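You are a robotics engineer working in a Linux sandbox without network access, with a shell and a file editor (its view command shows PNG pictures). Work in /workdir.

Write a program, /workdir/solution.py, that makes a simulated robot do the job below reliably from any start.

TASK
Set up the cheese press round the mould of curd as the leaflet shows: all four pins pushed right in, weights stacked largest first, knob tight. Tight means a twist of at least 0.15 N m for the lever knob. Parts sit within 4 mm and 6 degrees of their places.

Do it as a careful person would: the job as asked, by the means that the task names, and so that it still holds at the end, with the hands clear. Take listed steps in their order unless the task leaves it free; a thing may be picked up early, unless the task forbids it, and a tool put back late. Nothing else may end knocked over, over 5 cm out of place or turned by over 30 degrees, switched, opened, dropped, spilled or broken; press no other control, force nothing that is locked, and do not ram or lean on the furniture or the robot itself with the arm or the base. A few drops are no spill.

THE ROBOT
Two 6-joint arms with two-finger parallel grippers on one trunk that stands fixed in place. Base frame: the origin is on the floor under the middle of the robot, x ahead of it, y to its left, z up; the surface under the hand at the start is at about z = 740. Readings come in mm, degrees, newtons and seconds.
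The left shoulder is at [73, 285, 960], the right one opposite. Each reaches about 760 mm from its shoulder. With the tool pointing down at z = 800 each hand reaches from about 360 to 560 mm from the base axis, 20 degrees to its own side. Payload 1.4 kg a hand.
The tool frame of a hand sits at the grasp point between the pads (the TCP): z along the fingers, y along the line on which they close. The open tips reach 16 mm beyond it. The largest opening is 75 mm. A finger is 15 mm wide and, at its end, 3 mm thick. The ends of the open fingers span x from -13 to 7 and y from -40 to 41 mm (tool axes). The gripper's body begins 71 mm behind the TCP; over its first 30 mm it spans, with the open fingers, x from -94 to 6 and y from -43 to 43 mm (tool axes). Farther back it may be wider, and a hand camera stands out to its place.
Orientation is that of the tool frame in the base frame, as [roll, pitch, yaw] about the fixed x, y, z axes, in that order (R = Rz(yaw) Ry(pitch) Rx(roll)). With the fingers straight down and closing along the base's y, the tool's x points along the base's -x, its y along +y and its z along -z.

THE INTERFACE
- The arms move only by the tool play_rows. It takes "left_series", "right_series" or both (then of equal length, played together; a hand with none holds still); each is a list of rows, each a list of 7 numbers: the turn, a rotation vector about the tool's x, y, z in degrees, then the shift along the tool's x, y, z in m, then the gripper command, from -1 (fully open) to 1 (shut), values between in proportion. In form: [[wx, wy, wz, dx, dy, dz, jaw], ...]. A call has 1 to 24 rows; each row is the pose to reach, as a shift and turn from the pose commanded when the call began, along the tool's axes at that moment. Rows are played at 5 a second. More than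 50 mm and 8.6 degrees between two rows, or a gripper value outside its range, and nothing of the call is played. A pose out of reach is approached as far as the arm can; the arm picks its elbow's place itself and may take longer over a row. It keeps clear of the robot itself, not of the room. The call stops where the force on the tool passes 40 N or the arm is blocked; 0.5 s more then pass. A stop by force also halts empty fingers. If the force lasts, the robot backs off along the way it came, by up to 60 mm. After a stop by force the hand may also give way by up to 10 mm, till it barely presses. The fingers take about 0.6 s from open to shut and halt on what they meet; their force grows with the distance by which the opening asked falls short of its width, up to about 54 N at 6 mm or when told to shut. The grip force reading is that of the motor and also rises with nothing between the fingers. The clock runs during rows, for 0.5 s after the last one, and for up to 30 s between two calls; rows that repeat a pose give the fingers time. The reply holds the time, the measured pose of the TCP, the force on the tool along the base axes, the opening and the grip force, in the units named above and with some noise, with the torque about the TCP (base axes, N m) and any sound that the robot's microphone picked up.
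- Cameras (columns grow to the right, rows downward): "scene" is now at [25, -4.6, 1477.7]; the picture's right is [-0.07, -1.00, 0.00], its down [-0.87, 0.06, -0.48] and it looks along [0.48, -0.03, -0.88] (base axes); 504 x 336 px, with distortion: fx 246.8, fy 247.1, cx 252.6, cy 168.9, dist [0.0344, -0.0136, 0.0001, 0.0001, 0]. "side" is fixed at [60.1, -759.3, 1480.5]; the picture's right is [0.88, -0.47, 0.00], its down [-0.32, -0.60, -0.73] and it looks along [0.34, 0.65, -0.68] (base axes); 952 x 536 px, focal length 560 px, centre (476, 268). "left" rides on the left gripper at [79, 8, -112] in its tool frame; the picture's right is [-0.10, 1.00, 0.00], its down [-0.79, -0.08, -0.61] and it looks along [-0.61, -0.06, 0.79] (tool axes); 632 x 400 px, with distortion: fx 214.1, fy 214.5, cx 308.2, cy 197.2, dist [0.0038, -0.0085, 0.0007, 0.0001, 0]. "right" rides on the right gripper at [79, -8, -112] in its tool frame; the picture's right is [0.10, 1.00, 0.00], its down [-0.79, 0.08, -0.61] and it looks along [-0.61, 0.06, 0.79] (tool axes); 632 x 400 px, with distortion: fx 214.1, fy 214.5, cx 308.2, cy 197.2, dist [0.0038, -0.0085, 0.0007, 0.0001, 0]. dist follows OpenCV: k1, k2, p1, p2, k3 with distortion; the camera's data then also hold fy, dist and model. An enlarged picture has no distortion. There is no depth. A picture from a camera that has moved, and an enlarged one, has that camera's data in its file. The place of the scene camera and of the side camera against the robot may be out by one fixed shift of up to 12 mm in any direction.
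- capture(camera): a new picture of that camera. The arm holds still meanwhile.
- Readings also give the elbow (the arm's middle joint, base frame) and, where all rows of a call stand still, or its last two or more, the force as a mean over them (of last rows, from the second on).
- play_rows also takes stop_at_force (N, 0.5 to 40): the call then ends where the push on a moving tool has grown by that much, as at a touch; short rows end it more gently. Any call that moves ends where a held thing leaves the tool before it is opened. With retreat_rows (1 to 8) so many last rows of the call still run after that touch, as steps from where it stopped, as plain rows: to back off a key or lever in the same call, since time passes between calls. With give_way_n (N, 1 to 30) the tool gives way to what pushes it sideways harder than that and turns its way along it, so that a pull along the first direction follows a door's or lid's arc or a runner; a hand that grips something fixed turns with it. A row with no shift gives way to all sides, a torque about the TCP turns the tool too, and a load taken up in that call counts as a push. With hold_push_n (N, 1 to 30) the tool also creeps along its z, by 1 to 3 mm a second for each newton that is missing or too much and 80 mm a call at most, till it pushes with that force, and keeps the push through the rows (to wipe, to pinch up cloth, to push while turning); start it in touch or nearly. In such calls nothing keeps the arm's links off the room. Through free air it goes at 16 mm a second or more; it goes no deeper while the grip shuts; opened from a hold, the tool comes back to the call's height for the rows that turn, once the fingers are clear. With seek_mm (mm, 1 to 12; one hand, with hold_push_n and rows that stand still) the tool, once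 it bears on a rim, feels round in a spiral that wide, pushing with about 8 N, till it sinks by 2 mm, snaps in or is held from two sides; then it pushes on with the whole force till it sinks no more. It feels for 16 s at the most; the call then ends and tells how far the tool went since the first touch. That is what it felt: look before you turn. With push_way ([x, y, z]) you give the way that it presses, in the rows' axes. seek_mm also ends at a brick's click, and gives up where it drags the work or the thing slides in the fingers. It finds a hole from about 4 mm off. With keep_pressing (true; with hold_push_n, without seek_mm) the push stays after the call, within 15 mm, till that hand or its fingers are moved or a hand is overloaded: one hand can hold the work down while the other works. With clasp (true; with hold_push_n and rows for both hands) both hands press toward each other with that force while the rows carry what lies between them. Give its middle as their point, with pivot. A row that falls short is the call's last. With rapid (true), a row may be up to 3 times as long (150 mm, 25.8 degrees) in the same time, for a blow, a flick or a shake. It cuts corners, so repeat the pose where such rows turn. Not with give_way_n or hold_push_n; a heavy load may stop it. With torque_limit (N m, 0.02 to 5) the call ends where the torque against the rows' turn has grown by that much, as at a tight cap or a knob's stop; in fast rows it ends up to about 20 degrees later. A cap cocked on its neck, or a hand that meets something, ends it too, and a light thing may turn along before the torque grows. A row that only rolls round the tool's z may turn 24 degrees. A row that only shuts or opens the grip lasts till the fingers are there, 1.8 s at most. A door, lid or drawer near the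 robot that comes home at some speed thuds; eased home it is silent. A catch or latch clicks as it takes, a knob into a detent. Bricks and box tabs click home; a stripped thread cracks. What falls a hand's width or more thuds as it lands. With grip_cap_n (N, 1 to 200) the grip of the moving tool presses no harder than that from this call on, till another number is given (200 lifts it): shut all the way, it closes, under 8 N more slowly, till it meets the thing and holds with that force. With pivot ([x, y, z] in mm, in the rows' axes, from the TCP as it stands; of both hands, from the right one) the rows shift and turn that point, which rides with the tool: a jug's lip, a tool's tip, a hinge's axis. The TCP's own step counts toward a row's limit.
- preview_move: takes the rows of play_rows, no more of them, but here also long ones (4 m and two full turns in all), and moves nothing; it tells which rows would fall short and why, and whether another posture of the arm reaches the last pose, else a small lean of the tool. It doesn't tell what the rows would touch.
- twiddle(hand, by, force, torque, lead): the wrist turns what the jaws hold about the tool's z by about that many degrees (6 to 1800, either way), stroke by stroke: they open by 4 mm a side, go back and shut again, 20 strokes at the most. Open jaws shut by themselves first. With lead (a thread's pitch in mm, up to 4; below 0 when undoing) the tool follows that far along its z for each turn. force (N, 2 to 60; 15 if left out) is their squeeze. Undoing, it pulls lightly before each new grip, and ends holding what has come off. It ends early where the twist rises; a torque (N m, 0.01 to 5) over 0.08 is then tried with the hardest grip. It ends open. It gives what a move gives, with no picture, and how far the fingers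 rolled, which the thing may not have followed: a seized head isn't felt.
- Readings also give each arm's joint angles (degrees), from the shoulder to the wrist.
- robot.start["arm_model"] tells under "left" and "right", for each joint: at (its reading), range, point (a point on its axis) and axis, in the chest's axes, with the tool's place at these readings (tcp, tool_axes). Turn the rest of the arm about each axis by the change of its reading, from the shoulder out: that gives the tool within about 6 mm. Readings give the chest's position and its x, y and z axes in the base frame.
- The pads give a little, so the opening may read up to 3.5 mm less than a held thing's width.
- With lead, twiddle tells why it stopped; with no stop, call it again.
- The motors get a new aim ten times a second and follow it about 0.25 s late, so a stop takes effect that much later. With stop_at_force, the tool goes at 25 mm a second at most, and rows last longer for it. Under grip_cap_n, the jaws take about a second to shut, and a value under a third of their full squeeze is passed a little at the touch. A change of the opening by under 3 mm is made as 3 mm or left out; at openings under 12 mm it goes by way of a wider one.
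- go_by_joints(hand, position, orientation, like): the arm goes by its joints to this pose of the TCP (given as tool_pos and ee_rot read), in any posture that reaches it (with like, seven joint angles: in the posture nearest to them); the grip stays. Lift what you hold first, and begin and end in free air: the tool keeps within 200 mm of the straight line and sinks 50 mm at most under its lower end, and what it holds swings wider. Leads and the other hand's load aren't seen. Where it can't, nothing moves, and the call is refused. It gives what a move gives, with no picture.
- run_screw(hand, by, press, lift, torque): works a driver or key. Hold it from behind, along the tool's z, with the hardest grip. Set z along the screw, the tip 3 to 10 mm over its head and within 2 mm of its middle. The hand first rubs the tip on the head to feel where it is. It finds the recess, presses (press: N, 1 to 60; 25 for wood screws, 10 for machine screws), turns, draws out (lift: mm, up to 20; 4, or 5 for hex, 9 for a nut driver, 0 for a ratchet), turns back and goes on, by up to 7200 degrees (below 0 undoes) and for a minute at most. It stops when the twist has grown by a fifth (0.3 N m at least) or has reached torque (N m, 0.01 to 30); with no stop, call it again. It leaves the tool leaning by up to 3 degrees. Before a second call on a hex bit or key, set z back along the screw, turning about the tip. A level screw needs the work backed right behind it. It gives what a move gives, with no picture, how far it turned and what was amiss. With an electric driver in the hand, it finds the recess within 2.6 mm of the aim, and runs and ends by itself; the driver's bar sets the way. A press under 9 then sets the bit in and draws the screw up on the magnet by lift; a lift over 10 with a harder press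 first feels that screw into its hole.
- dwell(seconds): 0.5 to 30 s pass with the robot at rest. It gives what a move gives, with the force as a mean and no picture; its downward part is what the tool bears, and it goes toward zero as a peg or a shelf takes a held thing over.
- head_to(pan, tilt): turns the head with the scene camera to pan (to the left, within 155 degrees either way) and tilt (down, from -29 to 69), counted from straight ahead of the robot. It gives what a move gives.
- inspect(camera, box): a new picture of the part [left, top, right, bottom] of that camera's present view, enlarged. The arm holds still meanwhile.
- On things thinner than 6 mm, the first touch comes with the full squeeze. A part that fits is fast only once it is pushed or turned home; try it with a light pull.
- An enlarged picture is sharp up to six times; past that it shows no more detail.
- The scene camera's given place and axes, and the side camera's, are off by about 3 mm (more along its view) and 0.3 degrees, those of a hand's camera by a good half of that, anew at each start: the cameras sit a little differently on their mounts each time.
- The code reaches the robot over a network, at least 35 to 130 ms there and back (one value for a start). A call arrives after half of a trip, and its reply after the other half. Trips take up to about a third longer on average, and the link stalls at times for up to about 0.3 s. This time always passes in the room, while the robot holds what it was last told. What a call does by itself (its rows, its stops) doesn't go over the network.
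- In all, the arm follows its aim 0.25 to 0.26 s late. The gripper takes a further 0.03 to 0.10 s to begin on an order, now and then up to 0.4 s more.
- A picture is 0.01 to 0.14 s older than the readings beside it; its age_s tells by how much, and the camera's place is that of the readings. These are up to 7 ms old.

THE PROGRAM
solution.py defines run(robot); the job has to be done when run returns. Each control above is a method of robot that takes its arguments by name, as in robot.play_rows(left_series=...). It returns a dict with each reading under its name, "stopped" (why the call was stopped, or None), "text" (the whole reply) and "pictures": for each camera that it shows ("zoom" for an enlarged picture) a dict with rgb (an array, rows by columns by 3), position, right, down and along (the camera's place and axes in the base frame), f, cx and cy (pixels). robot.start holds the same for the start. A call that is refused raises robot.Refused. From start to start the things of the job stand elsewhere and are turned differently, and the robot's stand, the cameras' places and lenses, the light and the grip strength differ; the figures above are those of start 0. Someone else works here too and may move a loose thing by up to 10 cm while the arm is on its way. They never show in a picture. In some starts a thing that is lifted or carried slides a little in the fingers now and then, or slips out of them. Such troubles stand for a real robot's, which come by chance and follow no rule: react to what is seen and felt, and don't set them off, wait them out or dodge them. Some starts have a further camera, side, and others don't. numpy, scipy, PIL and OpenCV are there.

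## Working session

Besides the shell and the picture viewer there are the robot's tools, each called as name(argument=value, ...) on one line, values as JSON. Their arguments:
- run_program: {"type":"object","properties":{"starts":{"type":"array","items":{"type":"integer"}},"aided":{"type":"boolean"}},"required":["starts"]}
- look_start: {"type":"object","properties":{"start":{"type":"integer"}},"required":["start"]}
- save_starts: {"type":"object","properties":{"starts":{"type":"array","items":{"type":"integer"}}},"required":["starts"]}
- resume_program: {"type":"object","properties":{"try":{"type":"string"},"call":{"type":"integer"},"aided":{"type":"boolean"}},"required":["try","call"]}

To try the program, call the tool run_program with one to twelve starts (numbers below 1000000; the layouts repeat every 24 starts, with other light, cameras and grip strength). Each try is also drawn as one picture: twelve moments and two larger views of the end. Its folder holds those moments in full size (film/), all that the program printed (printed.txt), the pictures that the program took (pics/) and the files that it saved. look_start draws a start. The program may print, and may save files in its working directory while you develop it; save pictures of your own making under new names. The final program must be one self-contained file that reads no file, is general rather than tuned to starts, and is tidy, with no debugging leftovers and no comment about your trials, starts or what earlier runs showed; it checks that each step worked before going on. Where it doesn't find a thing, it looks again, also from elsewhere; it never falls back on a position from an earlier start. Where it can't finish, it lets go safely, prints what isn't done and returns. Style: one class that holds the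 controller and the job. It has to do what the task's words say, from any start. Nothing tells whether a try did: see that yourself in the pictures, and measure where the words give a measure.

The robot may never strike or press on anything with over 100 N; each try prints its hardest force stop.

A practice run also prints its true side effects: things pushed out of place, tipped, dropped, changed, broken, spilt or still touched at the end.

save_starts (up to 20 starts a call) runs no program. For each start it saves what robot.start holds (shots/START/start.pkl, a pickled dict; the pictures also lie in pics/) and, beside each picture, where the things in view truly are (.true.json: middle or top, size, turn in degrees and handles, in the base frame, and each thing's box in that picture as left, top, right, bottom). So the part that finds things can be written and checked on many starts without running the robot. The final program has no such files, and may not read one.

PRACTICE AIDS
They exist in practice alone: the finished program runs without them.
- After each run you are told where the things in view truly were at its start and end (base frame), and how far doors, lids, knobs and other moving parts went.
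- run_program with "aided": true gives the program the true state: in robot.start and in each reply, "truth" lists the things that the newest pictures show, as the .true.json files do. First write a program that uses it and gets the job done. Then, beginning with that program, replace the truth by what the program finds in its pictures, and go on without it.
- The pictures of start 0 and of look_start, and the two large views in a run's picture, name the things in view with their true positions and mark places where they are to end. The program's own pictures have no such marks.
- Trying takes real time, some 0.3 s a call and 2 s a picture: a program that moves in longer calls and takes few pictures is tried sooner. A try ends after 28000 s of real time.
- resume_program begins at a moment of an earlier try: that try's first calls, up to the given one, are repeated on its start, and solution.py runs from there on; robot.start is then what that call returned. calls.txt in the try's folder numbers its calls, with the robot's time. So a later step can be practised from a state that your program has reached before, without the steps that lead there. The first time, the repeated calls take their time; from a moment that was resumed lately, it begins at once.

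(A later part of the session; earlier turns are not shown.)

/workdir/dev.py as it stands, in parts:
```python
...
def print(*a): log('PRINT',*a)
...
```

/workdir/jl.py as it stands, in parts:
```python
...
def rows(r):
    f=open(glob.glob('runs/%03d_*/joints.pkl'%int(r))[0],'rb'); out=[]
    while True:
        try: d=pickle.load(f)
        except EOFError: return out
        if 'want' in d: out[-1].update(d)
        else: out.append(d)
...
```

```bash
cd /workdir && cat src/f_search.py src/g_control.py
```

```text
# ------------------------------------------------------------------------------------------ searching

WORK_AREA, CELL = np.array([(130, -830), (900, 830)]), 3.0


def in_view(view, points, margin=0):
    pixels, depth = project(view, points)
    return (depth > 20) & (pixels > margin).all(-1) & (pixels < view.size - 1 - margin).all(-1)


def within(lines, points, margin):
    return (points[..., :2] @ lines[:, :2].T + lines[:, 2]).max(-1) < -margin


def grid(area, height):
    xs, ys = np.meshgrid(*[np.arange(low, high, CELL) for low, high in area.T], indexing="ij")
    return np.stack([xs, ys, 0 * xs + TABLE + height], -1)


def colour_shares(view):
    """For each pixel, how well it goes with each colour."""
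    if not hasattr(view, "shares"):
        features = np.log(cv2.GaussianBlur(view.rgb, (0, 0), 0.7) + 10) @ FEATURES.T.astype(np.float32)
        points = grid(np.array([(250, -600), (650, 600)]), 0)[::4, ::4]
        columns, rows = project(view, points[in_view(view, points)])[0].astype(int).T
        samples = features[rows, columns]
        blue = samples[(samples[:, 1] < -0.1) & (samples[:, 0] > 3.2)]
        features -= np.median(blue, 0) if len(blue) > 50 else (3.76, -0.26, 0)
        view.shares = []
        for mean in np.array(list(COLOURS.values()), np.float32):
            spread = np.float32([0.27, 0.075, 0.03]) + np.abs(mean) * np.float32([0, 0.12, 0.2])
            seen, hue = features / spread, mean[1:] / spread[1:]
            depth = np.clip(seen[..., 1:] @ hue / (hue @ hue + 1e-6), 0.9, 1.6 if abs(mean[2]) > 0.3 else 1.15)
            miss = (seen[..., 0] - mean[0] / spread[0]) ** 2 + ((seen[..., 1:] - depth[..., None] * hue) ** 2).sum(-1)
            share = np.exp(-0.25 * miss)
            view.shares.append(share ** 2 / (share + view.shares[0] + 1e-3) if view.shares else share)
    return view.shares


def covered(view, things):
    """The pixels that the things take up."""
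    mask = np.zeros(view.size[::-1], np.uint8)
    for thing in things:
        for piece in thing.form.pieces:
            corners = piece.corners if piece.planes is not None else carry(piece.frame, [
                (piece.radius * np.cos(a), piece.radius * np.sin(a), z) for a in np.arange(16) * np.pi / 8 for z in piece.span])
            pixels, depth = project(view, carry(thing.pose, corners))
            if depth.min() > 5:
                cv2.fillConvexPoly(mask, cv2.convexHull(pixels.round().astype(np.int32)), 1)
    return cv2.dilate(mask, np.ones((3, 3))) > 0


def plan_view(views, masks, area, height, colour):
    """A colour's share over a level plane; later views go over earlier ones, and hidden places count little."""
    points, unknown = grid(area, height), 0.6 if colour == COLOUR["table"] else 0.1
    result = np.full(points.shape[:2], unknown / 2, np.float32)
    for view, mask in zip(views, masks):
        shares = np.where(mask, np.float32(unknown), colour_shares(view)[colour])
        found = cv2.remap(shares, project(view, points)[0].astype(np.float32), None, cv2.INTER_LINEAR)
        result = np.where(in_view(view, points), found, result)
    return result


def template(form, lie):
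    """Points over a shape as it lies and round it: their places, the shape's height there, colours and weights."""
    spacing = np.clip(form.radius / 16, 2.5, 12)
    xs = np.arange(-2 * form.radius - 14, 2 * form.radius + 14, spacing)
    points = np.stack(np.meshgrid(xs, xs, 0), -1).reshape(-1, 3)
    rays = unit(points - Z * 7500)
    reach, colours = cast([Record(form=form, pose=lie)], Z * (TABLE + 7500), rays)
    inside = reach < 1e4
    away, nearest = distance_transform_edt(~inside.reshape(len(xs), -1), spacing, return_indices=True)
    heights = (7500 + reach * rays[:, 2])[(nearest[0] * len(xs) + nearest[1]).ravel()]
    points[:, 2] = np.where(heights > 100, heights.round(-2), (heights / 6).round() * 6)
    rows = []
    for chosen, weight in ((inside, 0.6), ((away > 3) & (away < 6 + spacing), 0.4)):
        chosen = np.random.default_rng(0).permutation(np.flatnonzero(chosen))[:60]
        rows.append(np.c_[points[chosen], colours[chosen], np.full(len(chosen), weight / len(chosen))])
    return np.vstack(rows)


def likely_places(views, form, lie, yaws, known, table, area, count):
    """The poses at which a shape goes best with the pictures' colours, with their scores."""
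    rows, masks, layers = template(form, lie), [covered(view, known) for view in views], {}
    pad = int(np.hypot(rows[:, 0], rows[:, 1]).max() / CELL) + 2
    size = np.array(grid(area, 0).shape[:2])
    wider = np.array([area[0] - pad * CELL, area[0] + (size + pad) * CELL])
    allowed = within(table, grid(wider, 0), -10)
    for colour in np.unique(rows[:, 3]):
        low = plan_view(views, masks, wider, 0, int(colour))
        for height in np.unique(rows[rows[:, 3] == colour, 2]):
            high = plan_view(views, masks, wider, height, int(colour))
            layers[height, colour] = np.maximum(low, high) if colour == COLOUR["table"] else np.sqrt(low * high) * allowed
    best, turned = np.zeros(size, np.float32), np.zeros(size)
    for yaw in yaws:
        score = np.zeros(size, np.float32)
        cells = (rows[:, :3] @ turn(Z * yaw)[:2].T / CELL).round().astype(int) + pad
        for (i, j), (height, colour, weight) in zip(cells, rows[:, 2:]):
            score += np.float32(weight) * layers[height, colour][i:i + size[0], j:j + size[1]]
        turned[score > best] = yaw
        best = np.maximum(best, score)
    found = []
    for _ in range(count):
        i, j = np.unravel_index(best.argmax(), size)
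        found.append((best[i, j], upright(np.r_[area[0] + CELL * np.array([i, j]), 0], turned[i, j]) @ lie))
        cv2.circle(best, (int(j), int(i)), int(max(form.radius / 8, 14) / CELL), 0, -1)
    return found


def search(views, kind, known, table, area=WORK_AREA):
    """Looks for a thing on the table among the known ones; gives its likeliest pose and how sure that is."""
    form, best = SHAPES[kind], Record(score=0, pose=None)
    yaws = [0] if kind in ROUND else range(-30, 31, 3) if kind == "leaflet" else range(0, 360, 5 if form.radius > 60 else 15)
    places = likely_places(views, form, resting(kind, (0, 0), 0), yaws, known, table, area, 5)
    for share, place in places:
        if share < 0.75 * places[0][0] or best.score > share + 0.6:
            break
        for yaw in dict(knob=(0, 30), frame=(0, 180), lever=(0, 180)).get(kind, (0,)):
            thing = Record(form=form, pose=place @ upright((0, 0, 0), yaw))
            points = carry(thing.pose, list(itertools.product(*zip(form.low, form.high))))
            view = max(views, key=lambda v: (in_view(v, points).sum(), v.focal[0]))
            turns = 0 if kind in ROUND and kind != "knob" else min(500 / form.radius, 10)
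            fit([view], [thing], [freedom([thing], thing.pose[:3, 3], (0, 0, turns), (5, 5, 0))], known, 1, (4, 2.5))
            score = share + thing.support * min(thing.seen / 15, 1)
            if score > best.score:
                best = Record(score=score, pose=thing.pose, share=share)
    return best


def table_outline(views):
    """The lines that bound the part of the table that the pictures show."""
    masks = [np.zeros(view.size[::-1], bool) for view in views]
    blue = (plan_view(views, masks, WORK_AREA, 0, COLOUR["table"]) > 0.5).astype(np.uint8)
    _, labels, stats, _ = cv2.connectedComponentsWithStats(cv2.morphologyEx(blue, cv2.MORPH_OPEN, np.ones((5, 5))))
    large = 1 + np.flatnonzero(stats[1:, cv2.CC_STAT_AREA] > 2000)
    return ConvexHull(WORK_AREA[0] + CELL * np.argwhere(np.isin(labels, large))).equations


def strangers(views, known, table):
    """Tall obstacles over the large patches of the table that neither show its colour nor are explained."""
    points, masks = grid(WORK_AREA, 0), [covered(view, known) for view in views]
    odd = (plan_view(views, masks, WORK_AREA, 0, COLOUR["table"]) < 0.02) & within(table, points, 10)
    count, labels = cv2.connectedComponents(cv2.morphologyEx(odd.astype(np.uint8), cv2.MORPH_OPEN, np.ones((9, 9))))
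    patches = [points[labels == k] for k in range(1, count) if (labels == k).sum() * CELL ** 2 > 2500]
    rims = [cv2.boxPoints(cv2.minAreaRect(patch[:, :2].astype(np.float32))).round() for patch in patches]
    return [Record(kind="stranger", pose=pose(), form=shape(
        [hull([(*corner, z) for corner in rim for z in (TABLE, TABLE + 280)])], spacing=500)) for rim in rims]


# ------------------------------------------------------------------------------------------ the robot

MASS = dict(frame=1.0, pan=0.12, mould=0.25, follower=0.05, bar=0.11, pin=0.04, plunger=0.02, lever=0.15, knob=0.03,
            black=0.22, red=0.17, green=0.13, yellow=0.1)
MASS_CENTRE = dict(frame=(-6, 0, 33), lever=(-12, 0, 12), pin=(-14, 0, 0))
ORDER = ("pan", "mould", "follower", "bar", "pin0", "pin1", "plunger", "lever", "pin2", "pin3", *WEIGHTS, "knob")
LEADS = dict(bar=[(-85, 0, 0), (85, 0, 0)], lever=[(PIVOT, 0, 0), (PIVOT + POSTS[1] - POSTS[0], 0, 0)], pin=[(35, 0, 0)])
PECKS = np.array([0.55 * np.sqrt(k) * np.array([np.cos(2.4 * k), np.sin(2.4 * k)]) for k in range(10)])
HIDING = ("bar", "lever")  # parts that hide their seats from the hand that holds them
GATE = 3.0  # how far before the rim of its seat a part is lined up
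LEAST_RUN = np.array([0.5, 0.8, 0.8, 1, 1, 1])
SURE = 0.85  # the score from which a search counts as a find
UNMODELLED = ("robot", "leaflet", "stranger", "unseen")


class CheesePress:
    """The controller of the two arms, and the job."""

    def __init__(self, robot):
        self.robot, start = robot, robot.start
        self.parts, self.fixtures = {}, [Record(kind="robot", form=SHAPES["robot"], pose=pose())]
        self.head, self.head_fault, self.table = None, pose(), None
        self.arms = [make_arm(name, start["arm_model"][name], np.array(start["chest position"]))
                     for name in ("left", "right")]
        for arm in self.arms:
            arm.command = self.read_pose(start, arm)
            arm.motor = arm.link = angles_for(arm, arm.command)
            arm.opening, arm.jaw, arm.held, arm.centre, arm.lens_shift = 75.0, -1.0, None, np.zeros(3), np.zeros(3)
            self.calibrate_lens(arm, start["pictures"][arm.name], start)

    @property
    def things(self):
        return [part for part in self.parts.values() if part.pose is not None] + self.fixtures

    def others(self, *left_out):
        return [thing for thing in self.things if not any(thing is other for other in left_out)]

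    # ---- moving an arm

    @staticmethod
    def read_pose(reply, arm):
        rotation = Rotation.from_euler("xyz", reply[f"{arm.name}_ee_rot"], degrees=True)
        return pose(reply[f"{arm.name}_tool_pos"], rotation.as_matrix())

    def note(self, reply, mover=None, path=()):
        """Takes in a reply's readings; the links follow the motors through the play along the mover's path."""
        for arm in self.arms:
            motor = angles_for(arm, self.read_pose(reply, arm))
            for angles in [*(path + motor - path[-1] if arm is mover else ()), motor]:
                arm.link = np.clip(arm.link, angles - PLAY, angles + PLAY)
            moved = np.linalg.norm(motor - arm.motor)
            kept = np.r_[np.full(6, np.exp(-moved / 30)), np.ones(15)]
            arm.faults.mean *= kept
            arm.faults.cov *= np.outer(kept, kept)
            loosen(arm.faults, 0.2 * np.sqrt(1 - kept[:6] ** 2))
            arm.motor, arm.opening = motor, reply[f"{arm.name}_opening"]
            if arm.held:
                arm.held.pose = self.tool(arm) @ arm.in_hand
        return reply

    @staticmethod
    def fault(arm, angles):
        return fault_rates(arm, angles, arm.drag.mean[12], arm.centre) @ arm.faults.mean

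    def angles(self, arm):
        """Where the joints truly stand."""
        return arm.link + self.fault(arm, arm.link)

    def tool(self, arm):
        return tool_at(arm, self.angles(arm))

    def play(self, arm, commands, **limits):
        """Sends joint angles as rows, with more rows between them where a step would be too long."""
        tools, last, reply = [], arm.command, None
        for tool in tool_at(arm, np.array(commands)):
            length, angle = apart(last, tool)
            count = int(max(length / 48, angle / 8.3)) + 1
            tools += [between(last, tool, k / count) for k in range(1, count + 1)]
            last = tool
        for first in range(0, len(tools), 24):
            moves = [inverse(arm.command) @ tool for tool in tools[first:first + 24]]
            rows = [[*map(float, turn_of(move)), *map(float, move[:3, 3] / 1000), arm.jaw] for move in moves]
            reply = self.robot.play_rows(**{f"{arm.name}_series": rows}, **limits)
            arm.command = arm.command @ moves[-1]
            arm.command[:3, :3] = turn(turn_of(arm.command))
            if reply["stopped"]:
                self.note(reply)
                arm.command = self.read_pose(reply, arm)
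                if limits and "torque" in reply["stopped"]:
                    break
                raise Trouble(f"the {arm.name} arm was stopped: {reply['stopped']}")
        return reply

    def drive(self, arm, path, push=None, free=True, **limits):
        """Follows true joint angles, leading each joint by its friction, play and sag; free moves refine those.

        A push is a force, or one for each step, that the tool is to exert on top of that, with its point of the tool.
        """
        if not np.isfinite(path).all():
            raise Trouble(f"the {arm.name} arm can't reach")
        links = path - self.fault(arm, path - self.fault(arm, path))
        link, way, motors, ways = arm.link, np.zeros(6), [], []
        for goal in links:
            moving = (np.abs(goal - link) > 0.04) | ((goal - link) * way > 0)
            link, way = np.where(moving, goal, link), np.where(moving, np.sign(goal - link), way)
            motors.append(np.where(way == 0, arm.motor, link + way * PLAY))
            ways.append(way)
        motors, ways = np.array(motors), np.array(ways)
        per_kg = torques(arm, path, 9.81 * Z, arm.centre) / STIFFNESS
        commands = motors + arm.drag.mean[:6] + ways * arm.drag.mean[6:12] + per_kg * arm.drag.mean[12]
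        if push is not None:
            commands += torques(arm, path, *push) / STIFFNESS
        travel = np.linalg.norm(motors[-1] - arm.motor)
        reply = self.note(self.play(arm, [*commands, commands[-1]], **limits), arm, motors)
        loosen(arm.drag, np.r_[np.full(6, min(0.04 + 0.012 * travel, 0.35)), FRICTION * min(0.02 + 0.004 * travel, 0.12)])
        if free and way.any():
            rates = np.c_[np.eye(6), np.diag(way), per_kg[-1]][way != 0]
            miss, doubt = (motors[-1] - arm.motor)[way != 0], rates @ arm.drag.cov @ rates.T + 0.015 * np.eye(len(rates))
            gain = arm.drag.cov @ rates.T @ np.linalg.inv(doubt) * min(25 / (miss @ np.linalg.solve(doubt, miss) + 1e-6), 1)
            arm.drag.mean += gain @ miss
            arm.drag.cov -= gain @ rates @ arm.drag.cov
            arm.drag.mean[6:12] = np.clip(arm.drag.mean[6:12], 0.3 * FRICTION, 2.5 * FRICTION)
        return reply

    def slide(self, arm, tool, step=12.0, **how):
        """Takes the tool straight to a pose, slowing down at the end."""
        path = line(arm, self.tool(arm), tool, step)
        last = path[-2] if len(path) > 1 else self.angles(arm)
        self.drive(arm, np.vstack([path[:-1], last + np.outer((0.6, 0.9, 1), path[-1] - last)]), **how)

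    def run_up(self, arm, tool, way):
        """Comes to a pose along a way from a little farther back, so that friction holds each joint from a known side."""
        goal = angles_for(arm, tool)
        run = goal - angles_for(arm, shifted(tool, -14 * way))
        run = np.where(run < -0.1, -1, 1) * np.maximum(np.abs(run), LEAST_RUN)
        back = line(arm, self.tool(arm), tool_at(arm, goal - run))
        self.drive(arm, np.vstack([back, goal - np.outer((1, 0.88, 0.65, 0.42, 0.22, 0.08, 0), run)]))

    def approach(self, arm, tool, way, tolerance, points=(PAD,), tries=3):
        """Repeats the run-up till points of the tool come to their places; a miss along the way counts less."""
        for _ in range(tries):
            self.run_up(arm, tool, way)
            misses = carry(tool, points) - carry(self.tool(arm), points)
            if np.linalg.norm(misses - 0.7 * np.outer(misses @ way, way), axis=1).max() < tolerance:
                break

    def plunge(self, arm, shift):
        """Goes on slowly from a run-up, with every joint led as it is."""
        tool = self.tool(arm)
        path = line(arm, tool, shifted(tool, shift), 1.6) - self.angles(arm)
        self.note(self.play(arm, angles_for(arm, arm.command) + np.vstack([path, path[-1]])))

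    def spheres(self, arm, opening=None):
        rows = hand_spheres(arm, max(arm.opening, opening or 0))
        return np.vstack([rows, part_spheres(arm.held.form, arm.in_hand)]) if arm.held else rows

    def travel(self, arm, tool, opening=None):
        """Takes the tool to a pose along a free way, with empty jaws going to an opening meanwhile."""
        goal, spheres = angles_for(arm, tool), self.spheres(arm, opening)
        level = arm.in_hand[:3, 2] if arm.held and arm.held.kind == "mould" else None
        if leeway(arm, goal) < 1:
            raise Trouble(f"the {arm.name} arm can't reach")
        corners = route(arm, self.angles(arm), goal, spheres, self.others(arm.held), level)
        if corners is None:
            raise Trouble(f"no free way for the {arm.name} arm")
        if opening:
            arm.jaw = 1 - opening / 37.5
        path = spread_out(arm, corners, 30 if arm.held else 38)
        path = np.vstack([path[0], path, path[-1], path[-1]])
        self.drive(arm, (path[:-2] + 2 * path[1:-1] + path[2:]) / 4)

    def rest(self, arm, rows=1):
        """Takes the lead off the joints, so that the arm stays where it is without pressing on anything."""
        self.drive(arm, np.array([self.angles(arm)] * rows), free=False)

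    def set_jaws(self, arm, opening):
        arm.jaw = 1 - min(opening, 75) / 37.5
        self.rest(arm, 5)

    def park(self, arm):
        if arm.side * arm.motor[0] < 80:
            self.travel(arm, aim((60, arm.side * 560, 980), arm.side * 90, 10), 75)

    # ---- looking

    def calibrate_lens(self, arm, picture, reply):
        """Finds how far a hand's camera sits from where it is said to, from the open fingers in its picture."""
        view, tool = make_view(picture), self.read_pose(reply, arm)
        arm.lens = copy_at(view, inverse(tool) @ view.pose)
        fingers = Record(form=hand_shape(reply[f"{arm.name}_opening"] - 1.3, 1.0), pose=tool.copy())
        fingers.form.edges = fingers.form.edges[fingers.form.edges[:, 2] > -30]
        fit([view], [fingers], [freedom([fingers], tool[:3, 3], 0, 2)], rough=1, widths=(4, 2.5))
        if fingers.support > 0.4:
            arm.lens_shift = -carry(inverse(tool), fingers.pose[:3, 3])

    def hand_view(self, arm, points=None):
        """A picture from a hand, enlarged round the points if any are given, placed where the hand truly is."""
        if points is None:
            view = make_view(self.robot.capture(camera=arm.name)["pictures"][arm.name])
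        else:
            box = zoom_box(copy_at(arm.lens, self.tool(arm) @ arm.lens.pose), points, 0.25)
            view = make_view(self.robot.inspect(camera=arm.name, box=box)["pictures"]["zoom"])
        read = tool_at(arm, arm.motor)
        view.pose = self.tool(arm) @ pose(arm.lens_shift) @ inverse(read) @ view.pose
        return view

    def press_parts(self):
        return [part for part in self.parts.values() if part.mounted]

    def follow_slip(self, arm, views, hand):
        """Moves the held part in the fingers if the pictures show it clearly better elsewhere."""
        part, best = arm.held, None
        for spread in (0, 1, 3):
            trial = copy_at(part, part.pose)
            loose = freedom([trial], carry(hand.pose, PAD), 0.7 + spread * np.array([1, 3, 1.5]),
                            0.7 + spread * np.array([2, 0.5, 2]), hand.pose[:3, :3])
            fit(views[:1], [trial], [loose], [hand, *self.others(part)], bool(spread), (4, 2.5))
            if not best or trial.support > best.support + 0.1:
                best = trial
            if best.support > 0.6:
                break
        part.pose = best.pose

    def look(self, arm, focus=None, spots=(), seated=False, width=1.0):
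        """Fits the hand, what it holds and the things about it to new pictures from that hand.

        The part in focus is searched for more widely, and in all directions if it has just been seated.
        Spots, each a set of points, ask for enlarged pictures; then only the press counts beside the held part.
        """
        views = [self.hand_view(arm)] + [self.hand_view(arm, points) for points in spots]
        loosen(arm.faults, np.full(6, 0.12))
        hand = Record(form=hand_shape(arm.opening), pose=self.tool(arm))
        before, press, held = hand.pose.copy(), self.press_parts(), [arm.held] * bool(arm.held)
        rates = joint_rates(arm, arm.link) @ fault_rates(arm, arm.link, arm.drag.mean[12], arm.centre)
        prior = rates @ arm.faults.cov @ rates.T
        modes = np.linalg.cholesky(prior)
        freedoms = [Record(members=[*views, hand, *held], centre=before[:3, 3], modes=modes)]
        loose = [focus] * seated if spots else [thing for thing in self.others(*press, *held) if thing.kind not in UNMODELLED]
        if held:
            self.follow_slip(arm, views, hand)
        if focus:
            turns, shifts = (0, 0, min(300 / focus.form.radius, 8)), (3, 3, 0)
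            if seated:
                turns, shifts = (1.0, (4, 0.4, 0.4)) if focus.kind == "pin" else (1.5, (1.5, 1.5, 3))
            freedoms.append(freedom(press if focus.mounted else [focus], carry(focus.pose, focus.form.centre),
                                    width * np.array(turns), width * np.array(shifts),
                                    focus.pose[:3, :3] if seated else np.eye(3)))
        rough = len(freedoms)
        freedoms += [freedom(held, carry(before, PAD), 0.5, 0.5)] * len(held)
        freedoms += [freedom([thing], thing.pose[:3, 3], (0, 0, 0.4), (0.8, 0.8, 0)) for thing in loose if thing is not focus]
        freedoms += [freedom([part], part.pose[:3, 3], 0, (0.6, 0.6, 0)) for part in press[1:]]
        if press and not spots:
            freedoms.append(freedom(press, press[0].pose[:3, 3], (0, 0, 0.4), (0.8, 0.8, 0)))
        if held and spots and arm.held.kind in HIDING:
            above = self.head_view(carry(arm.held.pose, list(itertools.product((-120, 120), (-30, 30), (-70, 30)))))
            fit([above], press, [freedom([above], before[:3, 3], 0.3, 4)], [hand, *held], 1, (6, 3))
            views.insert(0, above)
            freedoms.append(freedom([above], before[:3, 3], 0.3, 4))
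        posterior = modes @ fit(views, press + held + loose, freedoms, [hand, self.fixtures[0]], rough, (6, 4, 2.5))[:6, :6] @ modes.T
        gain = arm.faults.cov @ rates.T @ np.linalg.inv(prior)
        for _ in range(3):
            now = self.tool(arm)
            arm.faults.mean += gain @ np.r_[turn_of(hand.pose @ inverse(now)), (hand.pose - now)[:3, 3]]
        arm.faults.cov -= gain @ (prior - posterior) @ gain.T
        if held:
            arm.in_hand = inverse(hand.pose) @ arm.held.pose
        return views, hand
```

```bash
cd /workdir && cat src/h_job.py; cat d6.py; cat fake.py; cat sub.py lg.sh
```

```text
    def head_view(self, points=None):
        """A picture from the head, enlarged round the points if any are given."""
        if points is None:
            view = self.head = make_view(self.robot.capture(camera="scene")["pictures"]["scene"])
        else:
            box = zoom_box(self.head, points, 0.2)
            view = make_view(self.robot.inspect(camera="scene", box=box)["pictures"]["zoom"])
        return copy_at(view, self.head_fault @ view.pose)

    def table_views(self):
        for arm in self.arms:
            self.park(arm)
        self.note(self.robot.head_to(pan=0, tilt=60))
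        return [self.head_view()] + [self.head_view(list(itertools.product((200, 800), (y - 250, y + 250), [TABLE])))
                                     for y in (-480, 480, 0)]

    def survey(self):
        """Finds the table and all that stands on it."""
        self.fixtures.append(Record(kind="unseen", form=SHAPES["unseen"], pose=pose()))
        views = self.table_views()
        self.fixtures.pop()
        self.table = table_outline(views)
        for kind in ("frame", "leaflet", "lever", "bar", "pan", "mould", "follower", "full rack", *WEIGHTS, "plunger", "knob"):
            best = search(views, kind, self.things, self.table)
            thing = Record(name=kind, kind=kind, form=SHAPES[kind], mounted=False,
                           pose=best.pose if best.score > (0.45 if kind == "leaflet" else SURE) else None)
            if kind in MASS:
                self.parts[kind] = thing
            elif thing.pose is not None:
                self.fixtures.append(thing)
        shown, before = [thing for thing in self.things if thing.kind != "robot"], views[0].pose
        fit(views[1:], shown, [freedom(views, before[:3, 3], (0.3, 0.3, 0), (0, 0, 8))]
            + [freedom([thing], thing.pose[:3, 3], (0, 0, 3), (20, 20, 0)) for thing in shown], widths=(4, 4, 2.5, 2.5))
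        self.head_fault = views[0].pose @ inverse(before)
        self.fixtures += strangers(views, self.things, self.table)
        rack = next((thing for thing in self.fixtures if thing.kind == "full rack"), None)
        for index, place in enumerate(RACK_PLACES):
            self.parts[f"pin{index}"] = Record(name=f"pin{index}", kind="pin", form=SHAPES["pin"], mounted=False,
                                               pose=rack and rack.pose @ place)
        if rack:
            rack.kind, rack.form = "rack", SHAPES["rack"]
        for part in self.parts.values():
            if part.pose is None:
                self.find(part, [])

    def other_views(self):
        """Pictures of the table from a raised hand at several places."""
        for arm in self.arms:
            self.make_room(arm)
            for y, heading in ((150, 0), (450, -10), (600, -45), (-50, 25)):
                self.travel(arm, aim((380, arm.side * y, 1060), arm.side * heading, 5))
                views, hand = self.look(arm)
                yield views, [hand]

    def find(self, part, *first):
        """Searches for a part in the given pictures, then in those from the head, then from the hands."""
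        part.pose = None
        from_head = ((self.table_views(), []) for _ in first[0][:1])
        for views, hands in itertools.chain(first[0], from_head, self.other_views()):
            best = search(views, part.kind, self.things + hands, self.table)
            if best.score > SURE:
                part.pose = best.pose
                return
        raise Trouble(f"the {part.kind} is nowhere to be seen")

    # ---- handling a part

    def make_room(self, arm):
        for other in self.arms:
            if other is not arm:
                self.park(other)

    def load(self, arm, part=None):
        """Tells the controller what weight the hand bears."""
        mass = MASS[part.kind] if part else 0.0
        arm.drag.cov[12], arm.drag.cov[:, 12] = 0, 0
        arm.drag.mean[12], arm.drag.cov[12, 12] = mass, (0.3 * mass) ** 2
        if part:
            arm.centre = carry(arm.in_hand, MASS_CENTRE.get(part.kind, part.form.centre))

    def grip(self, part, plan):
        """Goes to a part, looks where it truly lies, and shuts the jaws on it."""
        arm = plan.arm
        self.make_room(arm)
        self.travel(arm, shifted(part.pose @ plan.grasp, -HOVER * plan.way), plan.opening)
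        for height in (0.45 * HOVER, 0):
            seen = self.look(arm, part)
            if part.support < 0.3:
                self.find(part, [(seen[0], [seen[1]])])
                raise Trouble(f"the {part.kind} was not where it had been")
            self.approach(arm, shifted(part.pose @ plan.grasp, -height * plan.way), plan.way, 5 if height else 1.5)
        self.set_jaws(arm, 0)
        if not -4.5 < arm.opening - plan.width < 3:
            self.set_jaws(arm, plan.opening)
            self.slide(arm, shifted(self.tool(arm), -HOVER * plan.way))
            raise Trouble(f"the {part.kind} did not come between the pads")
        arm.held, arm.in_hand, arm.width = part, inverse(plan.grasp), plan.width
        self.load(arm, part)

    def check_hold(self, arm, focus=None, spots=()):
        """Looks how the held part sits in the fingers."""
        self.look(arm, focus, spots)
        if arm.held.support < 0.25:
            raise Trouble(f"the {arm.held.kind} is not seen in the hand")

    def take(self, part, plan):
        self.grip(part, plan)
        self.slide(plan.arm, shifted(self.tool(plan.arm), HOVER * Z))
        self.check_hold(plan.arm)

    def let_go(self, arm, away, opening=None):
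        """Hands the weight over to what the part rests on, opens the jaws and backs away."""
        self.load(arm)
        self.rest(arm, 2)
        arm.held = None
        self.set_jaws(arm, opening or arm.width + 12)
        self.slide(arm, shifted(self.tool(arm), away))

    def lay(self, arm, goal):
        """Sets the held part down on the table."""
        part = arm.held
        self.travel(arm, shifted(goal, 30 * Z) @ inverse(arm.in_hand))
        self.check_hold(arm)
        self.approach(arm, shifted(goal, 4 * Z) @ inverse(arm.in_hand), -Z, 3)
        self.plunge(arm, -8 * Z)
        self.let_go(arm, HOVER * Z)
        part.pose = resting(part.kind, part.pose[:3, 3], bearing(part.pose[:, 0]))

    def on_table(self, points):
        return within(self.table, points, 25) & (points[..., 0] > 200)

    # ---- the frame

    def haul(self, frame, plan):
        """Lifts the frame just clear of the table and takes it through the places of the plan."""
        arm, before = plan.arm, frame.pose
        self.grip(frame, plan)
        change = frame.pose @ inverse(before)
        tools = [shifted(between(change @ place, place, min(k / 4, 1)), 10 * Z) @ plan.grasp
                 for k, place in enumerate(plan.places)]
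        self.slide(arm, tools[0])
        for first in range(1, len(tools), 4):
            self.drive(arm, np.vstack([line(arm, a, b, 15) for a, b in zip(tools[first - 1:], tools[first:first + 4])]))
        self.slide(arm, shifted(tools[-1], -14 * Z), free=False)
        self.let_go(arm, -HOVER * self.tool(arm)[:3, 2], plan.opening)
        frame.pose = resting("frame", frame.pose[:3, 3], bearing(frame.pose[:, 0]))
        seen = self.look(arm, frame, width=2.5)
        if frame.support < 0.3:
            self.find(frame, [(seen[0], [seen[1]])])

    def place_frame(self):
        """Stands the frame with its front to the robot where the hands reach all of it, clearing the way first."""
        frame = self.parts["frame"]
        stand = best_stand(self.arms, frame, self.others(frame))
        there = copy_at(frame, stand.pose)
        for part in stand.blocking:
            if part.kind in MASS:
                spots = free_spots(part, self.others(part) + [copy_at(frame, place) for place in stand.way[::3]] + [there],
                                   self.on_table)
                target = seat_of(part.name, {**self.parts, "frame": there}) if part.kind in ("bar", "lever") else None
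                plan = best_relay(self.arms, part, target, self.others(part), spots, self.others(part, frame) + [there])
                if not plan:
                    raise Trouble(f"the {part.kind} can't be moved out of the way")
                self.take(part, plan)
                self.lay(plan.arm, plan.goal)
        for _ in range(5):
            length, angle = apart(frame.pose, stand.pose)
            if length < 14 and angle < 5:
                break
            plan = best_haul(self.arms, frame, stand.pose, self.others(frame))
            if not plan:
                raise Trouble("the frame can't be moved")
            self.haul(frame, plan)
        frame.mounted = True

    # ---- fitting a part

    def aim_at(self, part, goal):
        """A part's seat as it now is, with the one of its poses that is nearest to the goal."""
        target = seat_of(part.name, self.parts)
        target.goal = min(target.goals, key=lambda place: apart(place, goal)[1])
        target.across = np.linalg.svd(target.way[None])[2][1:]
        target.leads = np.array(LEADS.get(part.kind, [(0, 0, 0)]), float)
        level = part.kind == "pin"
        target.run = unit(target.way - 0.45 * level * Z)  # a pin comes down to its hole, over the bar's edge
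        target.slack = 7.0 if level else 3.0
        return target

    @staticmethod
    def short_of(part, target):
        """How far a part still has to go into its seat."""
        return ((carry(target.goal, target.leads) - carry(part.pose, target.leads)) @ target.way).max()

    @staticmethod
    def tool_for(arm, target, short, aside=(0, 0)):
        return shifted(target.goal, aside @ target.across - short * target.way) @ inverse(arm.in_hand)

    def rub(self, arm, target, short, middle, size, force, phase=0.0, drag=0.4):
        """Presses the held part lightly on the rim and rubs it round in a spiral, so that it drops in where it fits."""
        out = np.sqrt(np.linspace(0, 1, 22))
        angle = 5 * np.pi * out + phase
        offsets = middle + size * out[:, None] * np.c_[np.cos(angle), np.sin(angle)]
        tools = np.array([self.tool_for(arm, target, short, aside) for aside in offsets])
        forces = force * (target.way + drag * unit(np.gradient(offsets, axis=0)) @ target.across)
        self.drive(arm, angles_for(arm, tools), (forces, carry(arm.in_hand, target.leads).mean(0)), free=False)

    def feed(self, arm, target, aside):
        """Takes the held part on into its seat, wriggling it where it sticks; gives how far it is short then."""
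        short, wriggles = self.short_of(arm.held, target), 0
        while True:
            wanted = short - 25 if short > 27 else -1 - target.slack
            self.slide(arm, self.tool_for(arm, target, wanted, aside), 5, free=False)
            short, last = self.short_of(arm.held, target), short
            if wanted < 0 and short < target.slack or last - short < 2.5 and wriggles == 3:
                return short
            if last - short < 2.5:
                wriggles += 1
                self.rub(arm, target, short - 3, aside, 1.5 + 0.7 * wriggles, 1.5 + 0.5 * wriggles, 2.0 * wriggles)
                short = self.short_of(arm.held, target)

    def line_up(self, arm, goal):
        """Holds the part just before its seat and looks closely at both."""
        part, target = arm.held, self.aim_at(arm.held, goal)
        self.run_up(arm, self.tool_for(arm, target, target.depth + 2 * target.slack), target.run)
        self.check_hold(arm, spots=[surroundings(part, lead) for lead in target.leads])
        return self.aim_at(part, goal)

    def insert(self, arm, goal):
        """Takes the held part to its seat and into it, feeling round about where it meets the rim."""
        part = arm.held
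        target = self.aim_at(part, goal)
        self.travel(arm, self.tool_for(arm, target, target.depth + 25))
        self.check_hold(arm, None if part.kind in HIDING else self.parts["frame"])
        for count, aside in enumerate(PECKS):
            target = self.line_up(arm, goal)
            inside = max(target.depth - 4, 1.5)
            self.approach(arm, self.tool_for(arm, target, target.depth + GATE, aside), target.run, 0.7,
                          carry(arm.in_hand, target.leads), 2)
            self.plunge(arm, target.way * (self.short_of(part, target) - max(target.depth - 7, -2)))
            for phase in (0, np.pi):
                if self.short_of(part, target) > inside:
                    self.rub(arm, target, target.depth - 1, aside, 2.5 + 0.2 * count, 2.0, phase + count)
            if self.short_of(part, target) < inside and self.feed(arm, target, aside) < target.slack:
                return target
            self.slide(arm, self.tool_for(arm, target, target.depth + target.slack + 2, aside), 6, free=False)
        raise Trouble(f"the {part.kind} does not go in")

    def mount(self, name):
        """Takes a part to its seat, by way of another spot on the table if it can't get there as it lies."""
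        part, target = self.parts[name], seat_of(name, self.parts)
        plan = best_carry(self.arms, part, target, self.others(part))
        if not plan or plan.cost > 7:
            spots = free_spots(part, self.others(part), self.on_table)
            relay = best_relay(self.arms, part, target, self.others(part), spots)
            if relay and (not plan or relay.cost + 2 < plan.cost):
                self.take(part, relay)
                self.lay(relay.arm, relay.goal)
                plan = best_carry(self.arms, part, target, self.others(part))
        if not plan:
            raise Trouble(f"no hand can take the {part.kind} to its place")
        self.take(part, plan)
        target = self.insert(plan.arm, plan.goal)
        if part.kind == "pin":
            self.let_go(plan.arm, -30 * target.way)
            self.slide(plan.arm, shifted(self.tool(plan.arm), 60 * Z - 15 * target.way))
        else:
            self.let_go(plan.arm, -(target.depth + 25) * target.way)
        part.pose = target.goal
        self.look(plan.arm, part, [surroundings(part, part.form.centre)] if part.form.radius < 45 else (), seated=True)
        length, angle = apart(part.pose, self.aim_at(part, part.pose).goal)
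        part.pose, part.mounted = self.aim_at(part, part.pose).goal, True

    # ---- the whole job

    def persist(self, step, *arguments):
        """Does a step, taking it up anew when it goes wrong."""
        for left in range(5, -1, -1):
            try:
                return step(*arguments)
            except Trouble as trouble:
                if not left or any(arm.held for arm in self.arms):
                    raise
                print(f"{trouble}; trying again")
def kt(): return [(t['centre'],t['yaw'],t['tilt']) for t in Spy.truth if 'knob' in t['name']]
def run(robot):
    job=begin(robot,'/workdir/runs/030_start0/S0415_knob.pkl')
    try:
        part,target=job.parts['knob'],seat_of('knob',job.parts)
        for k in range(3):
            try: plan=best_carry(job.arms,part,target,job.others(part)); arm=plan.arm; job.take(part,plan); break
            except Trouble as t: log(t)
        job.insert(arm,plan.goal)
        def go(tools,tag,**k):
            t0=job.tool(arm); r=job.drive(arm,angles_for(arm,tools),**k); t1=job.tool(arm)
            log(tag,'got %.0f lag %.1f'%(turn_of(t1@inverse(t0))[2],turn_of(t1@inverse(tools[-1]))[2]),'off',carry(t1,PAD)-carry(tools[-1],PAD),'M',r[arm.name+'_moment'],'op',arm.opening,'grip',r[arm.name+'_gripper_force'],r['stopped'])
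            return r
        c=part.pose[:3,3].copy(); t0=job.tool(arm)
        go(np.array([about(c,-Z*a)@t0 for a in range(5,41,5)]),'first',free=False,push=(-2*Z,PAD))
        job.load(arm); job.rest(arm,2); arm.held=None; job.set_jaws(arm,54)
        s=best_stroke([arm],part,job.others(part)); log(len(s.tools),bearing(s.tools[0][:3,2]),angle_between(s.tools[0][:3,2],-Z))
        def look():
            job.look(arm,part,[surroundings(part,(0,0,10))],seated=True); log(kt())
        look()
        job.slide(arm,shifted(job.tool(arm),25*Z)); job.travel(arm,pose(part.pose[:3,3]+25*Z)@s.tools[0]); look()
        job.slide(arm,pose(part.pose[:3,3])@s.tools[0])
        for stroke in range(30):
            job.set_jaws(arm,0); op=arm.opening
            r=go(pose(part.pose[:3,3])@s.tools,'turn %d op %.1f'%(stroke,op),free=False,torque_limit=0.2)
            if r['stopped']: break
            job.set_jaws(arm,54)
            job.drive(arm,angles_for(arm,pose(part.pose[:3,3])@s.tools[::-1]))
            if stroke%3==0: look(); job.slide(arm,pose(part.pose[:3,3])@s.tools[0])
        look(); job.set_jaws(arm,54); look()
        job.slide(arm,pose(part.pose[:3,3])@s.tools[1]); job.set_jaws(arm,0); look(); t0=job.tool(arm); c=part.pose[:3,3].copy()
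        for a in range(6,61,6):
            go(np.array([about(c,-Z*b)@t0 for b in (a-4,a-2,a)]),'step %d'%a,free=False); job.robot.capture(camera=arm.name); log(kt())
        job.let_go(arm,40*Z,54); look()
    except Exception: log(traceback.format_exc())
"""offline kinematic stand-in: python fake.py layout|state.pkl ..."""
import sys,time,traceback
from lib import *
for _f in ('g_control','h_job'): pass
exec(open('src/g_control.py').read()+open('src/h_job.py').read())
st=pickle.load(open('shots/0/start.pkl','rb'))
class Fake(CheesePress):
    def __init__(s,arg):
        s.out=[]; s.rows=0
        if arg.endswith('.pkl'):
            vars(s).update(pickle.load(open(arg,'rb'))[1])
            for t in [*s.parts.values(),*s.fixtures]: t.form=SHAPES.get(t.kind,t.form)
        else:
            s.parts,s.fixtures=true_world(int(arg)); fr=s.parts['frame'].pose[:3,3]
            s.fixtures.append(Record(kind='leaflet',form=SHAPES['leaflet'],pose=upright(fr+(170,0,0))))
            x0=s.parts['lever'].pose[0,3]-40; y=fr[1]+30
            s.table=np.array([[-1,0,x0],[1,0,-898],[0,1,-(y+620)],[0,-1,y-700]],float)
            s.arms=[make_arm(h,st['arm_model'][h],np.array(st['chest position'])) for h in('left','right')]
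            for arm in s.arms:
                arm.motor=arm.link=angles_for(arm,aim((60,arm.side*560,980),arm.side*90,10))
                arm.opening,arm.jaw,arm.held,arm.centre=75.,-1.,None,np.zeros(3)
        for arm in s.arms: arm.faults.mean[:]=0
    def drive(s,arm,path,*a,**k):
        if not np.isfinite(path).all(): raise Trouble('cant reach')
        lw=leeway(arm,path).min()
        if lw<2: s.out.append('[LIMIT %.0f %s]'%(lw,sys._getframe(2).f_code.co_name))
        arm.motor=arm.link=path[-1].copy(); s.rows+=len(path)+4
        if arm.jaw<1: arm.opening=(1-arm.jaw)*37.5
        if arm.held: arm.held.pose=s.tool(arm)@arm.in_hand
    def plunge(s,arm,shift): s.drive(arm,line(arm,s.tool(arm),shifted(s.tool(arm),shift),1.6))
    def look(s,arm,*a,**k):
        for t in s.things: t.support=1; t.seen=100
        return [],None
    def grip(s,part,plan):
        s.out.append('%s:%s%d/%.1f'%(part.name[:4],plan.arm.name[0].upper(),round(tilt_of(part.pose@plan.grasp)),plan.cost)); s.w=plan.width
        return super().grip(part,plan)
    def set_jaws(s,arm,o,*a):
        super().set_jaws(arm,o,*a)
        if o==0: arm.opening=s.w
    def lay(s,arm,goal,*a):
        s.out.append('>(%d,%d,%d)'%(*goal[:2,3],bearing(goal[:,0]))); return super().lay(arm,goal,*a)
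    def haul(s,frame,plan):
        r=super().haul(frame,plan); s.out.append('>(%d,%d,%d)'%(*frame.pose[:2,3],bearing(frame.pose[:,0]))); return r
def main(arg):
    t0=time.time(); j=Fake(arg)
    try:
        if not j.parts['frame'].mounted: j.place_frame()
        for n in ORDER:
            if not j.parts[n].mounted: j.mount(n)
    except Trouble as t:
        j.out.append('FAIL %s @%s'%(t,'/'.join(f.name for f in traceback.extract_tb(t.__traceback__)[1:])))
        tb=t.__traceback__
        while tb.tb_next: tb=tb.tb_next
        j.loc=tb.tb_frame.f_locals
    print(arg.split('/')[-2] if '/' in arg else arg,' '.join(j.out),'| %.0fs cpu, %.0fs sim'%(time.time()-t0,j.rows/5),flush=True)
    return j
if __name__=='__main__':
    for a in sys.argv[1:]: main(a)
def rd(f): return open(f if '.' in f and f[1]!='_' else 'src/'+f).read()
def wr(f,s): open(f if '.' in f and f[1]!='_' else 'src/'+f,'w').write(s)
def sub(f,a,b,n=1):
    s=rd(f); assert s.count(a)>=1,(f,a); wr(f,s.replace(a,b) if n==0 else s.replace(a,b,n))
def cut(f,a,b,new):
    s=rd(f); i=s.index(a); j=s.index(b,i+1) if b else len(s); wr(f,s[:i]+new+s[j:])
A,B,C,D,P,F,G,H='a_geom.py','b_parts.py','c_vision.py','d_arm.py','e_plan.py','f_search.py','g_control.py','h_job.py'
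#!/bin/bash
# lg.sh RUN [grep -v patterns]
for d in runs/$1_*; do echo "## $d"; grep -v -E "travel|wall${2:+|$2}" $d/log.txt | sed -e 's/array//g' -e 's/  */ /g' -e 's/\[ /[/g' -e 's/ \]/]/g' | cut -c1-${W:-200}; done
```

```bash
cd /workdir && cat jl.py; ./lg.sh 032 "gate|xxx" | tail -22; cat runs/032*/calls.txt | tail -22 | cut -c1-160
```

```text
from lib import *
def rows(r):
    f=open(glob.glob('runs/%03d_*/joints.pkl'%int(r))[0],'rb'); out=[]
    while True:
        try: d=pickle.load(f)
        except EOFError: return out
        if 'want' in d: out[-1].update(d)
        else: out.append(d)
if __name__=='__main__':
    f=lambda a:' '.join('%5.2f'%x for x in a)
    for d in rows(sys.argv[1]):
        if int(sys.argv[2])<=d['n']<=int(sys.argv[3]) and 'want' in d: print(d['n'],'ask',f(np.clip(d['want']-d['m0'],-9,9)),'|err',f(d['m1']-d['want']),'|lead',f(d['cmds'][-1]-d['m1']))
[471 496] step 6 got -2 lag 4.0 off [-1.1 0. -0.7] M [0.12, 0.17, 0.12] op 29.4 grip 54.4 None
[472 498] [([468.0, -138.0, 1008.0], 25.0, 3)]
[473 508] step 12 got -6 lag 3.8 off [-1.4 0.3 -0.3] M [0.1, 0.15, 0.1] op 29.4 grip 53.8 None
[474 510] [([467.0, -138.0, 1008.0], 19.0, 4)]
[475 520] step 18 got -6 lag 4.3 off [-1.6 0.3 -0.3] M [0.06, 0.14, 0.1] op 29.4 grip 54.1 None
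[476 522] [([467.0, -138.0, 1008.0], 14.0, 4)]
[477 533] step 24 got -6 lag 4.1 off [-1.6 0.4 -0.2] M [0.06, 0.14, 0.11] op 29.4 grip 54.0 None
[478 535] [([467.0, -138.0, 1009.0], 8.0, 4)]
[479 546] step 30 got -6 lag 4.2 off [-2.1 0.3 0.1] M [0.12, 0.16, 0.1] op 29.4 grip 53.8 None
[480 548] [([466.0, -138.0, 1009.0], 2.0, 4)]
[481 560] step 36 got -6 lag 4.5 off [-2.3 -0.2 0.1] M [0.09, 0.16, 0.11] op 29.4 grip 54.1 None
[482 563] [([466.0, -138.0, 1009.0], -4.0, 5)]
[483 576] step 42 got -7 lag 3.8 off [-2.3 -0.6 0.5] M [0.16, 0.2, 0.09] op 29.4 grip 54.2 None
[484 578] [([466.0, -138.0, 1009.0], -11.0, 5)]
[485 593] step 48 got -6 lag 3.9 off [-2.2 -0.9 0.5] M [0.19, 0.19, 0.13] op 29.4 grip 54.0 None
[486 596] [([466.0, -138.0, 1009.0], -17.0, 5)]
[487 609] step 54 got -6 lag 3.5 off [-2.3 -1.2 0.4] M [0.34, 0.23, 0.13] op 29.4 grip 54.0 None
[488 610] [([466.0, -138.0, 1009.0], -23.0, 5)]
[489 623] step 60 got -6 lag 3.6 off [-2.8 -1.3 2.1] M [0.36, 0.21, 0.09] op 29.4 grip 54.0 None
[490 625] [([466.0, -138.0, 1009.0], -29.0, 5)]
[495 648] look r hand [-0.8 -1. -0.1] [-0.5 -0. -0.] focus [3.5 -0.6 -1.4] [-0.3 0.7 5.9] TRUE [(([121. , -0.1, 266.]), 1)] est [121.1 0.7 266.7] fram:425/0.60 knob:315/0.69
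[495 648] [([473.0, -138.0, 1006.0], -27.0, 1)]
474 902.8 s capture
475 904.1 s play_rows
476 904.2 s capture
477 905.5 s play_rows
478 905.6 s capture
479 907.0 s play_rows
480 907.0 s capture
481 908.4 s play_rows
482 908.5 s capture
483 909.8 s play_rows
484 909.9 s capture
485 911.4 s play_rows
486 911.4 s capture
487 912.8 s play_rows
488 912.8 s capture
489 914.2 s play_rows
490 914.2 s capture
491 915.4 s play_rows
492 917.2 s play_rows
493 919.1 s play_rows
494 919.2 s capture
495 919.2 s inspect
```

```bash
cd /workdir && ./lg.sh 032 "gate|xxx" | head -32; cat > t24.py <<'E'
from jl import *
for d in rows(32):
    if 445<=d['n']<=470: print(d['n'],'m0',d['m0'].round(),'cmd',d['cmds'][-1].round(),'m1',d['m1'].round(),'q',np.round(d['q']),len(d['cmds']))
E
OMP_NUM_THREADS=1 python t24.py
```

```text
## runs/032_start0
[417 12] look r hand [-0.4 -0.8 -1.3] [0.6 -0.2 -0.2] focus [-0.2 -1. 0.] [0. 0. -0.3] fram:284/0.67 knob:89/0.80
[419 21] look r hand [0.3 -0.2 -0.2] [0.1 -0.1 -0.] focus [-0.8 -0.8 0.] [0. 0. 0.7] fram:290/0.68 knob:93/0.81
[423 47] gripped knob right opening 29.4 width 30.5 cost 1.2 tilt 30 q [-30. 28. 109. 29. 25. -57.]
[425 56] look r hand [0.5 0.2 1.1] [0.2 -0.3 -0.] held [-0.6 0. 0.8] [-0.2 0.8 -0.] fram:304/0.73 knob:91/0.76
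[427 74] look r hand [-0.9 -0.4 0.8] [-0.3 -0. 0.1] held [-0.1 0.7 0.8] [-0.1 0.5 -0.1] focus [-2.1 -3.8 0.] [0. 0. -0.1] fram:297/0.69 knob:89/0.71
[430 88] look r hand [-1.9 -0.9 2.6] [-0.3 -0.2 -0.2] held [0.3 -0.3 -0.5] [0.4 -0.7 -0.1] fram:478/0.65 knob:309/0.62
[433 117] plunged depth 7.0 short 4.7 lat [2.1 -0.5] F [7.1 2. 5.6] rot [0.3 -0.6 0.1]
[433 117] stuck 4.7
[434 155] rubbed short 0.3 lat [1.1 0.3] F [-8.4 -2.1 -4.9] rot [0.1 0.4 0.3]
[435 164] fed short -1.9 lat [0.9 1.3] F [7.4 3.5 4.8] rot [0.3 0. 0.3]
[436 182] first got -40 lag 0.4 off [2. -0.4 0.2] M [0.1, 0.11, 0.14] op 29.4 grip 53.6 None
[438 196] 17 84.0 50.00000000009616
[440 200] look r hand [-2.3 -1.3 2.9] [-0.2 -0. 0.1] focus [-0.2 -0.6 2.3] [-0.8 -0.3 -0.2] TRUE [(([121. , -0.1, 267.]), 1)] est [121. 0.8 268.] fram:196/0.61 knob:322/0.58
[440 200] [([473.0, -138.0, 1007.0], -144.0, 1)]
[444 213] look r hand [-2. -1.6 3.4] [-0.4 -0.3 -0.1] focus [0.9 0.9 -1.5] [0.9 0.4 0.6] TRUE [(([121. , -0.1, 267.]), 1)] est [120.3 1.8 266.5] fram:491/0.68 knob:291/0.74
[444 213] [([473.0, -138.0, 1007.0], -144.0, 1)]
[449 267] turn 0 op 0.0 got -69 lag -0.4 off [9.1 16.1 -13.2] M [0.08, 0.08, 0.04] op 0.0 grip 41.2 None
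[453 310] look r hand [-2.2 -2.4 2.1] [-0.7 0. -0.3] focus [-1.5 -0.1 1.8] [-2.4 -0.7 -0.4] TRUE [(([121. , -0.1, 267.]), 1)] est [119.7 0.1 268.3] fram:175/0.62 knob:270/0.58
[453 310] [([473.0, -138.0, 1007.0], -109.0, 1)]
[456 363] turn 1 op 31.5 got -128 lag -0.3 off [3.7 -0.1 -4.9] M [0.29, -0.16, 0.06] op 30.8 grip 51.4 None
[460 439] STOPPED time_s: 887.4
left_tool_pos: [58.6, 568.9, 983.4]
left_ee_rot: [-178.3, 12.7, -84.9]
left_force: [-0.6, -0.2, -0.2]
left_moment: [0.01, 0.0, -0.03]
left_opening: 75.0
left_gripper_force: 0.1
left_joint angles: [-91.4, -2.9, 0.0, 105.8, 64.4, 89.1, 3.6]
left_elbow: [60.0, 307.2, 1223.9]
right_tool_pos: [469.9, -142.6, 1015.0]
right_ee_rot: [-174.1, 44.7, 167.8]
446 m0 [ 17.  26.  38. 101.   9.  -7.] cmd [  7.  33.  48.  89.  50. -73.] m1 [ 17.  26.  40. 101.   9.  -8.] q [17. 26.  0. 53. 87. 81. -8.] 20
447 m0 [ 17.  26.  40. 101.   9.  -8.] cmd [ 17.  24.  41. 100.   9.  -8.] m1 [ 17.  26.  39. 101.   9.  -7.] q [17. 26.  0. 53. 87. 81. -7.] 6
449 m0 [ 17.  26.  39. 101.   9.  -7.] cmd [ 34.  33.  47.  91. -49.  70.] m1 [ 35.  36.  43.  92. -46.  72.] q [ 35.  36.   0.  57.  78. 136.  72.] 18
450 m0 [ 35.  36.  43.  92. -46.  72.] cmd [ 35.  34.  44.  91. -46.  71.] m1 [ 35.  37.  39.  91. -44.  74.] q [ 35.  37.   0.  53.  77. 134.  74.] 6
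451 m0 [ 35.  37.  39.  91. -44.  74.] cmd [  7.  32.  48.  90.  50. -73.] m1 [  7.  31.  51.  86.  48. -68.] q [  7.  31.   0.  65.  72.  42. -68.] 18
454 m0 [  7.  31.  51.  86.  48. -68.] cmd [  7.  32.  46.  91.  51. -75.] m1 [  7.  32.  49.  89.  49. -71.] q [  7.  32.   0.  63.  75.  41. -71.] 4
455 m0 [  7.  32.  49.  89.  49. -71.] cmd [  7.  29.  49.  88.  50. -74.] m1 [  8.  31.  50.  88.  49. -71.] q [  8.  31.   0.  63.  74.  41. -71.] 6
456 m0 [  8.  31.  50.  88.  49. -71.] cmd [ 35.  32.  45.  93. -48.  68.] m1 [ 34.  35.  42.  95. -47.  70.] q [ 34.  35.   0.  56.  82. 137.  70.] 18
457 m0 [ 34.  35.  42.  95. -47.  70.] cmd [ 34.  33.  42.  95. -46.  67.] m1 [ 34.  36.  38. 100. -47.  70.] q [ 34.  36.   0.  52.  86. 136.  70.] 6
458 m0 [ 34.  36.  38. 100. -47.  70.] cmd [  7.  31.  47.  91.  51. -76.] m1 [  7.  31.  49.  88.  49. -71.] q [  7.  31.   0.  63.  74.  41. -71.] 18
459 m0 [  7.  31.  49.  88.  49. -71.] cmd [  7.  28.  49.  88.  50. -75.] m1 [  8.  30.  50.  88.  49. -72.] q [  8.  30.   0.  64.  74.  41. -72.] 6
460 m0 [  8.  30.  50.  88.  49. -72.] cmd [ 34.  32.  46.  94. -48.  67.] m1 [ 30.  15.  72.  60. -33.  35.] q [ 30.  16.   0.  86.  47. 123.  35.] 18
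463 m0 [ 30.  15.  72.  60. -33.  35.] cmd [ 30.  15.  71.  62. -32.  31.] m1 [ 30.  15.  72.  60. -32.  30.] q [ 30.  16.   0.  86.  46. 122.  30.] 6
467 m0 [ 30.  15.  72.  60. -32.  30.] cmd [  7.  24.  58.  78.  48. -64.] m1 [  7.  25.  57.  80.  48. -66.] q [  7.  25.   0.  71.  66.  42. -66.] 26
468 m0 [  7.  25.  57.  80.  48. -66.] cmd [  7.  22.  57.  80.  49. -69.] m1 [  7.  25.  56.  83.  48. -72.] q [  7.  25.   0.  70.  69.  42. -72.] 6
```

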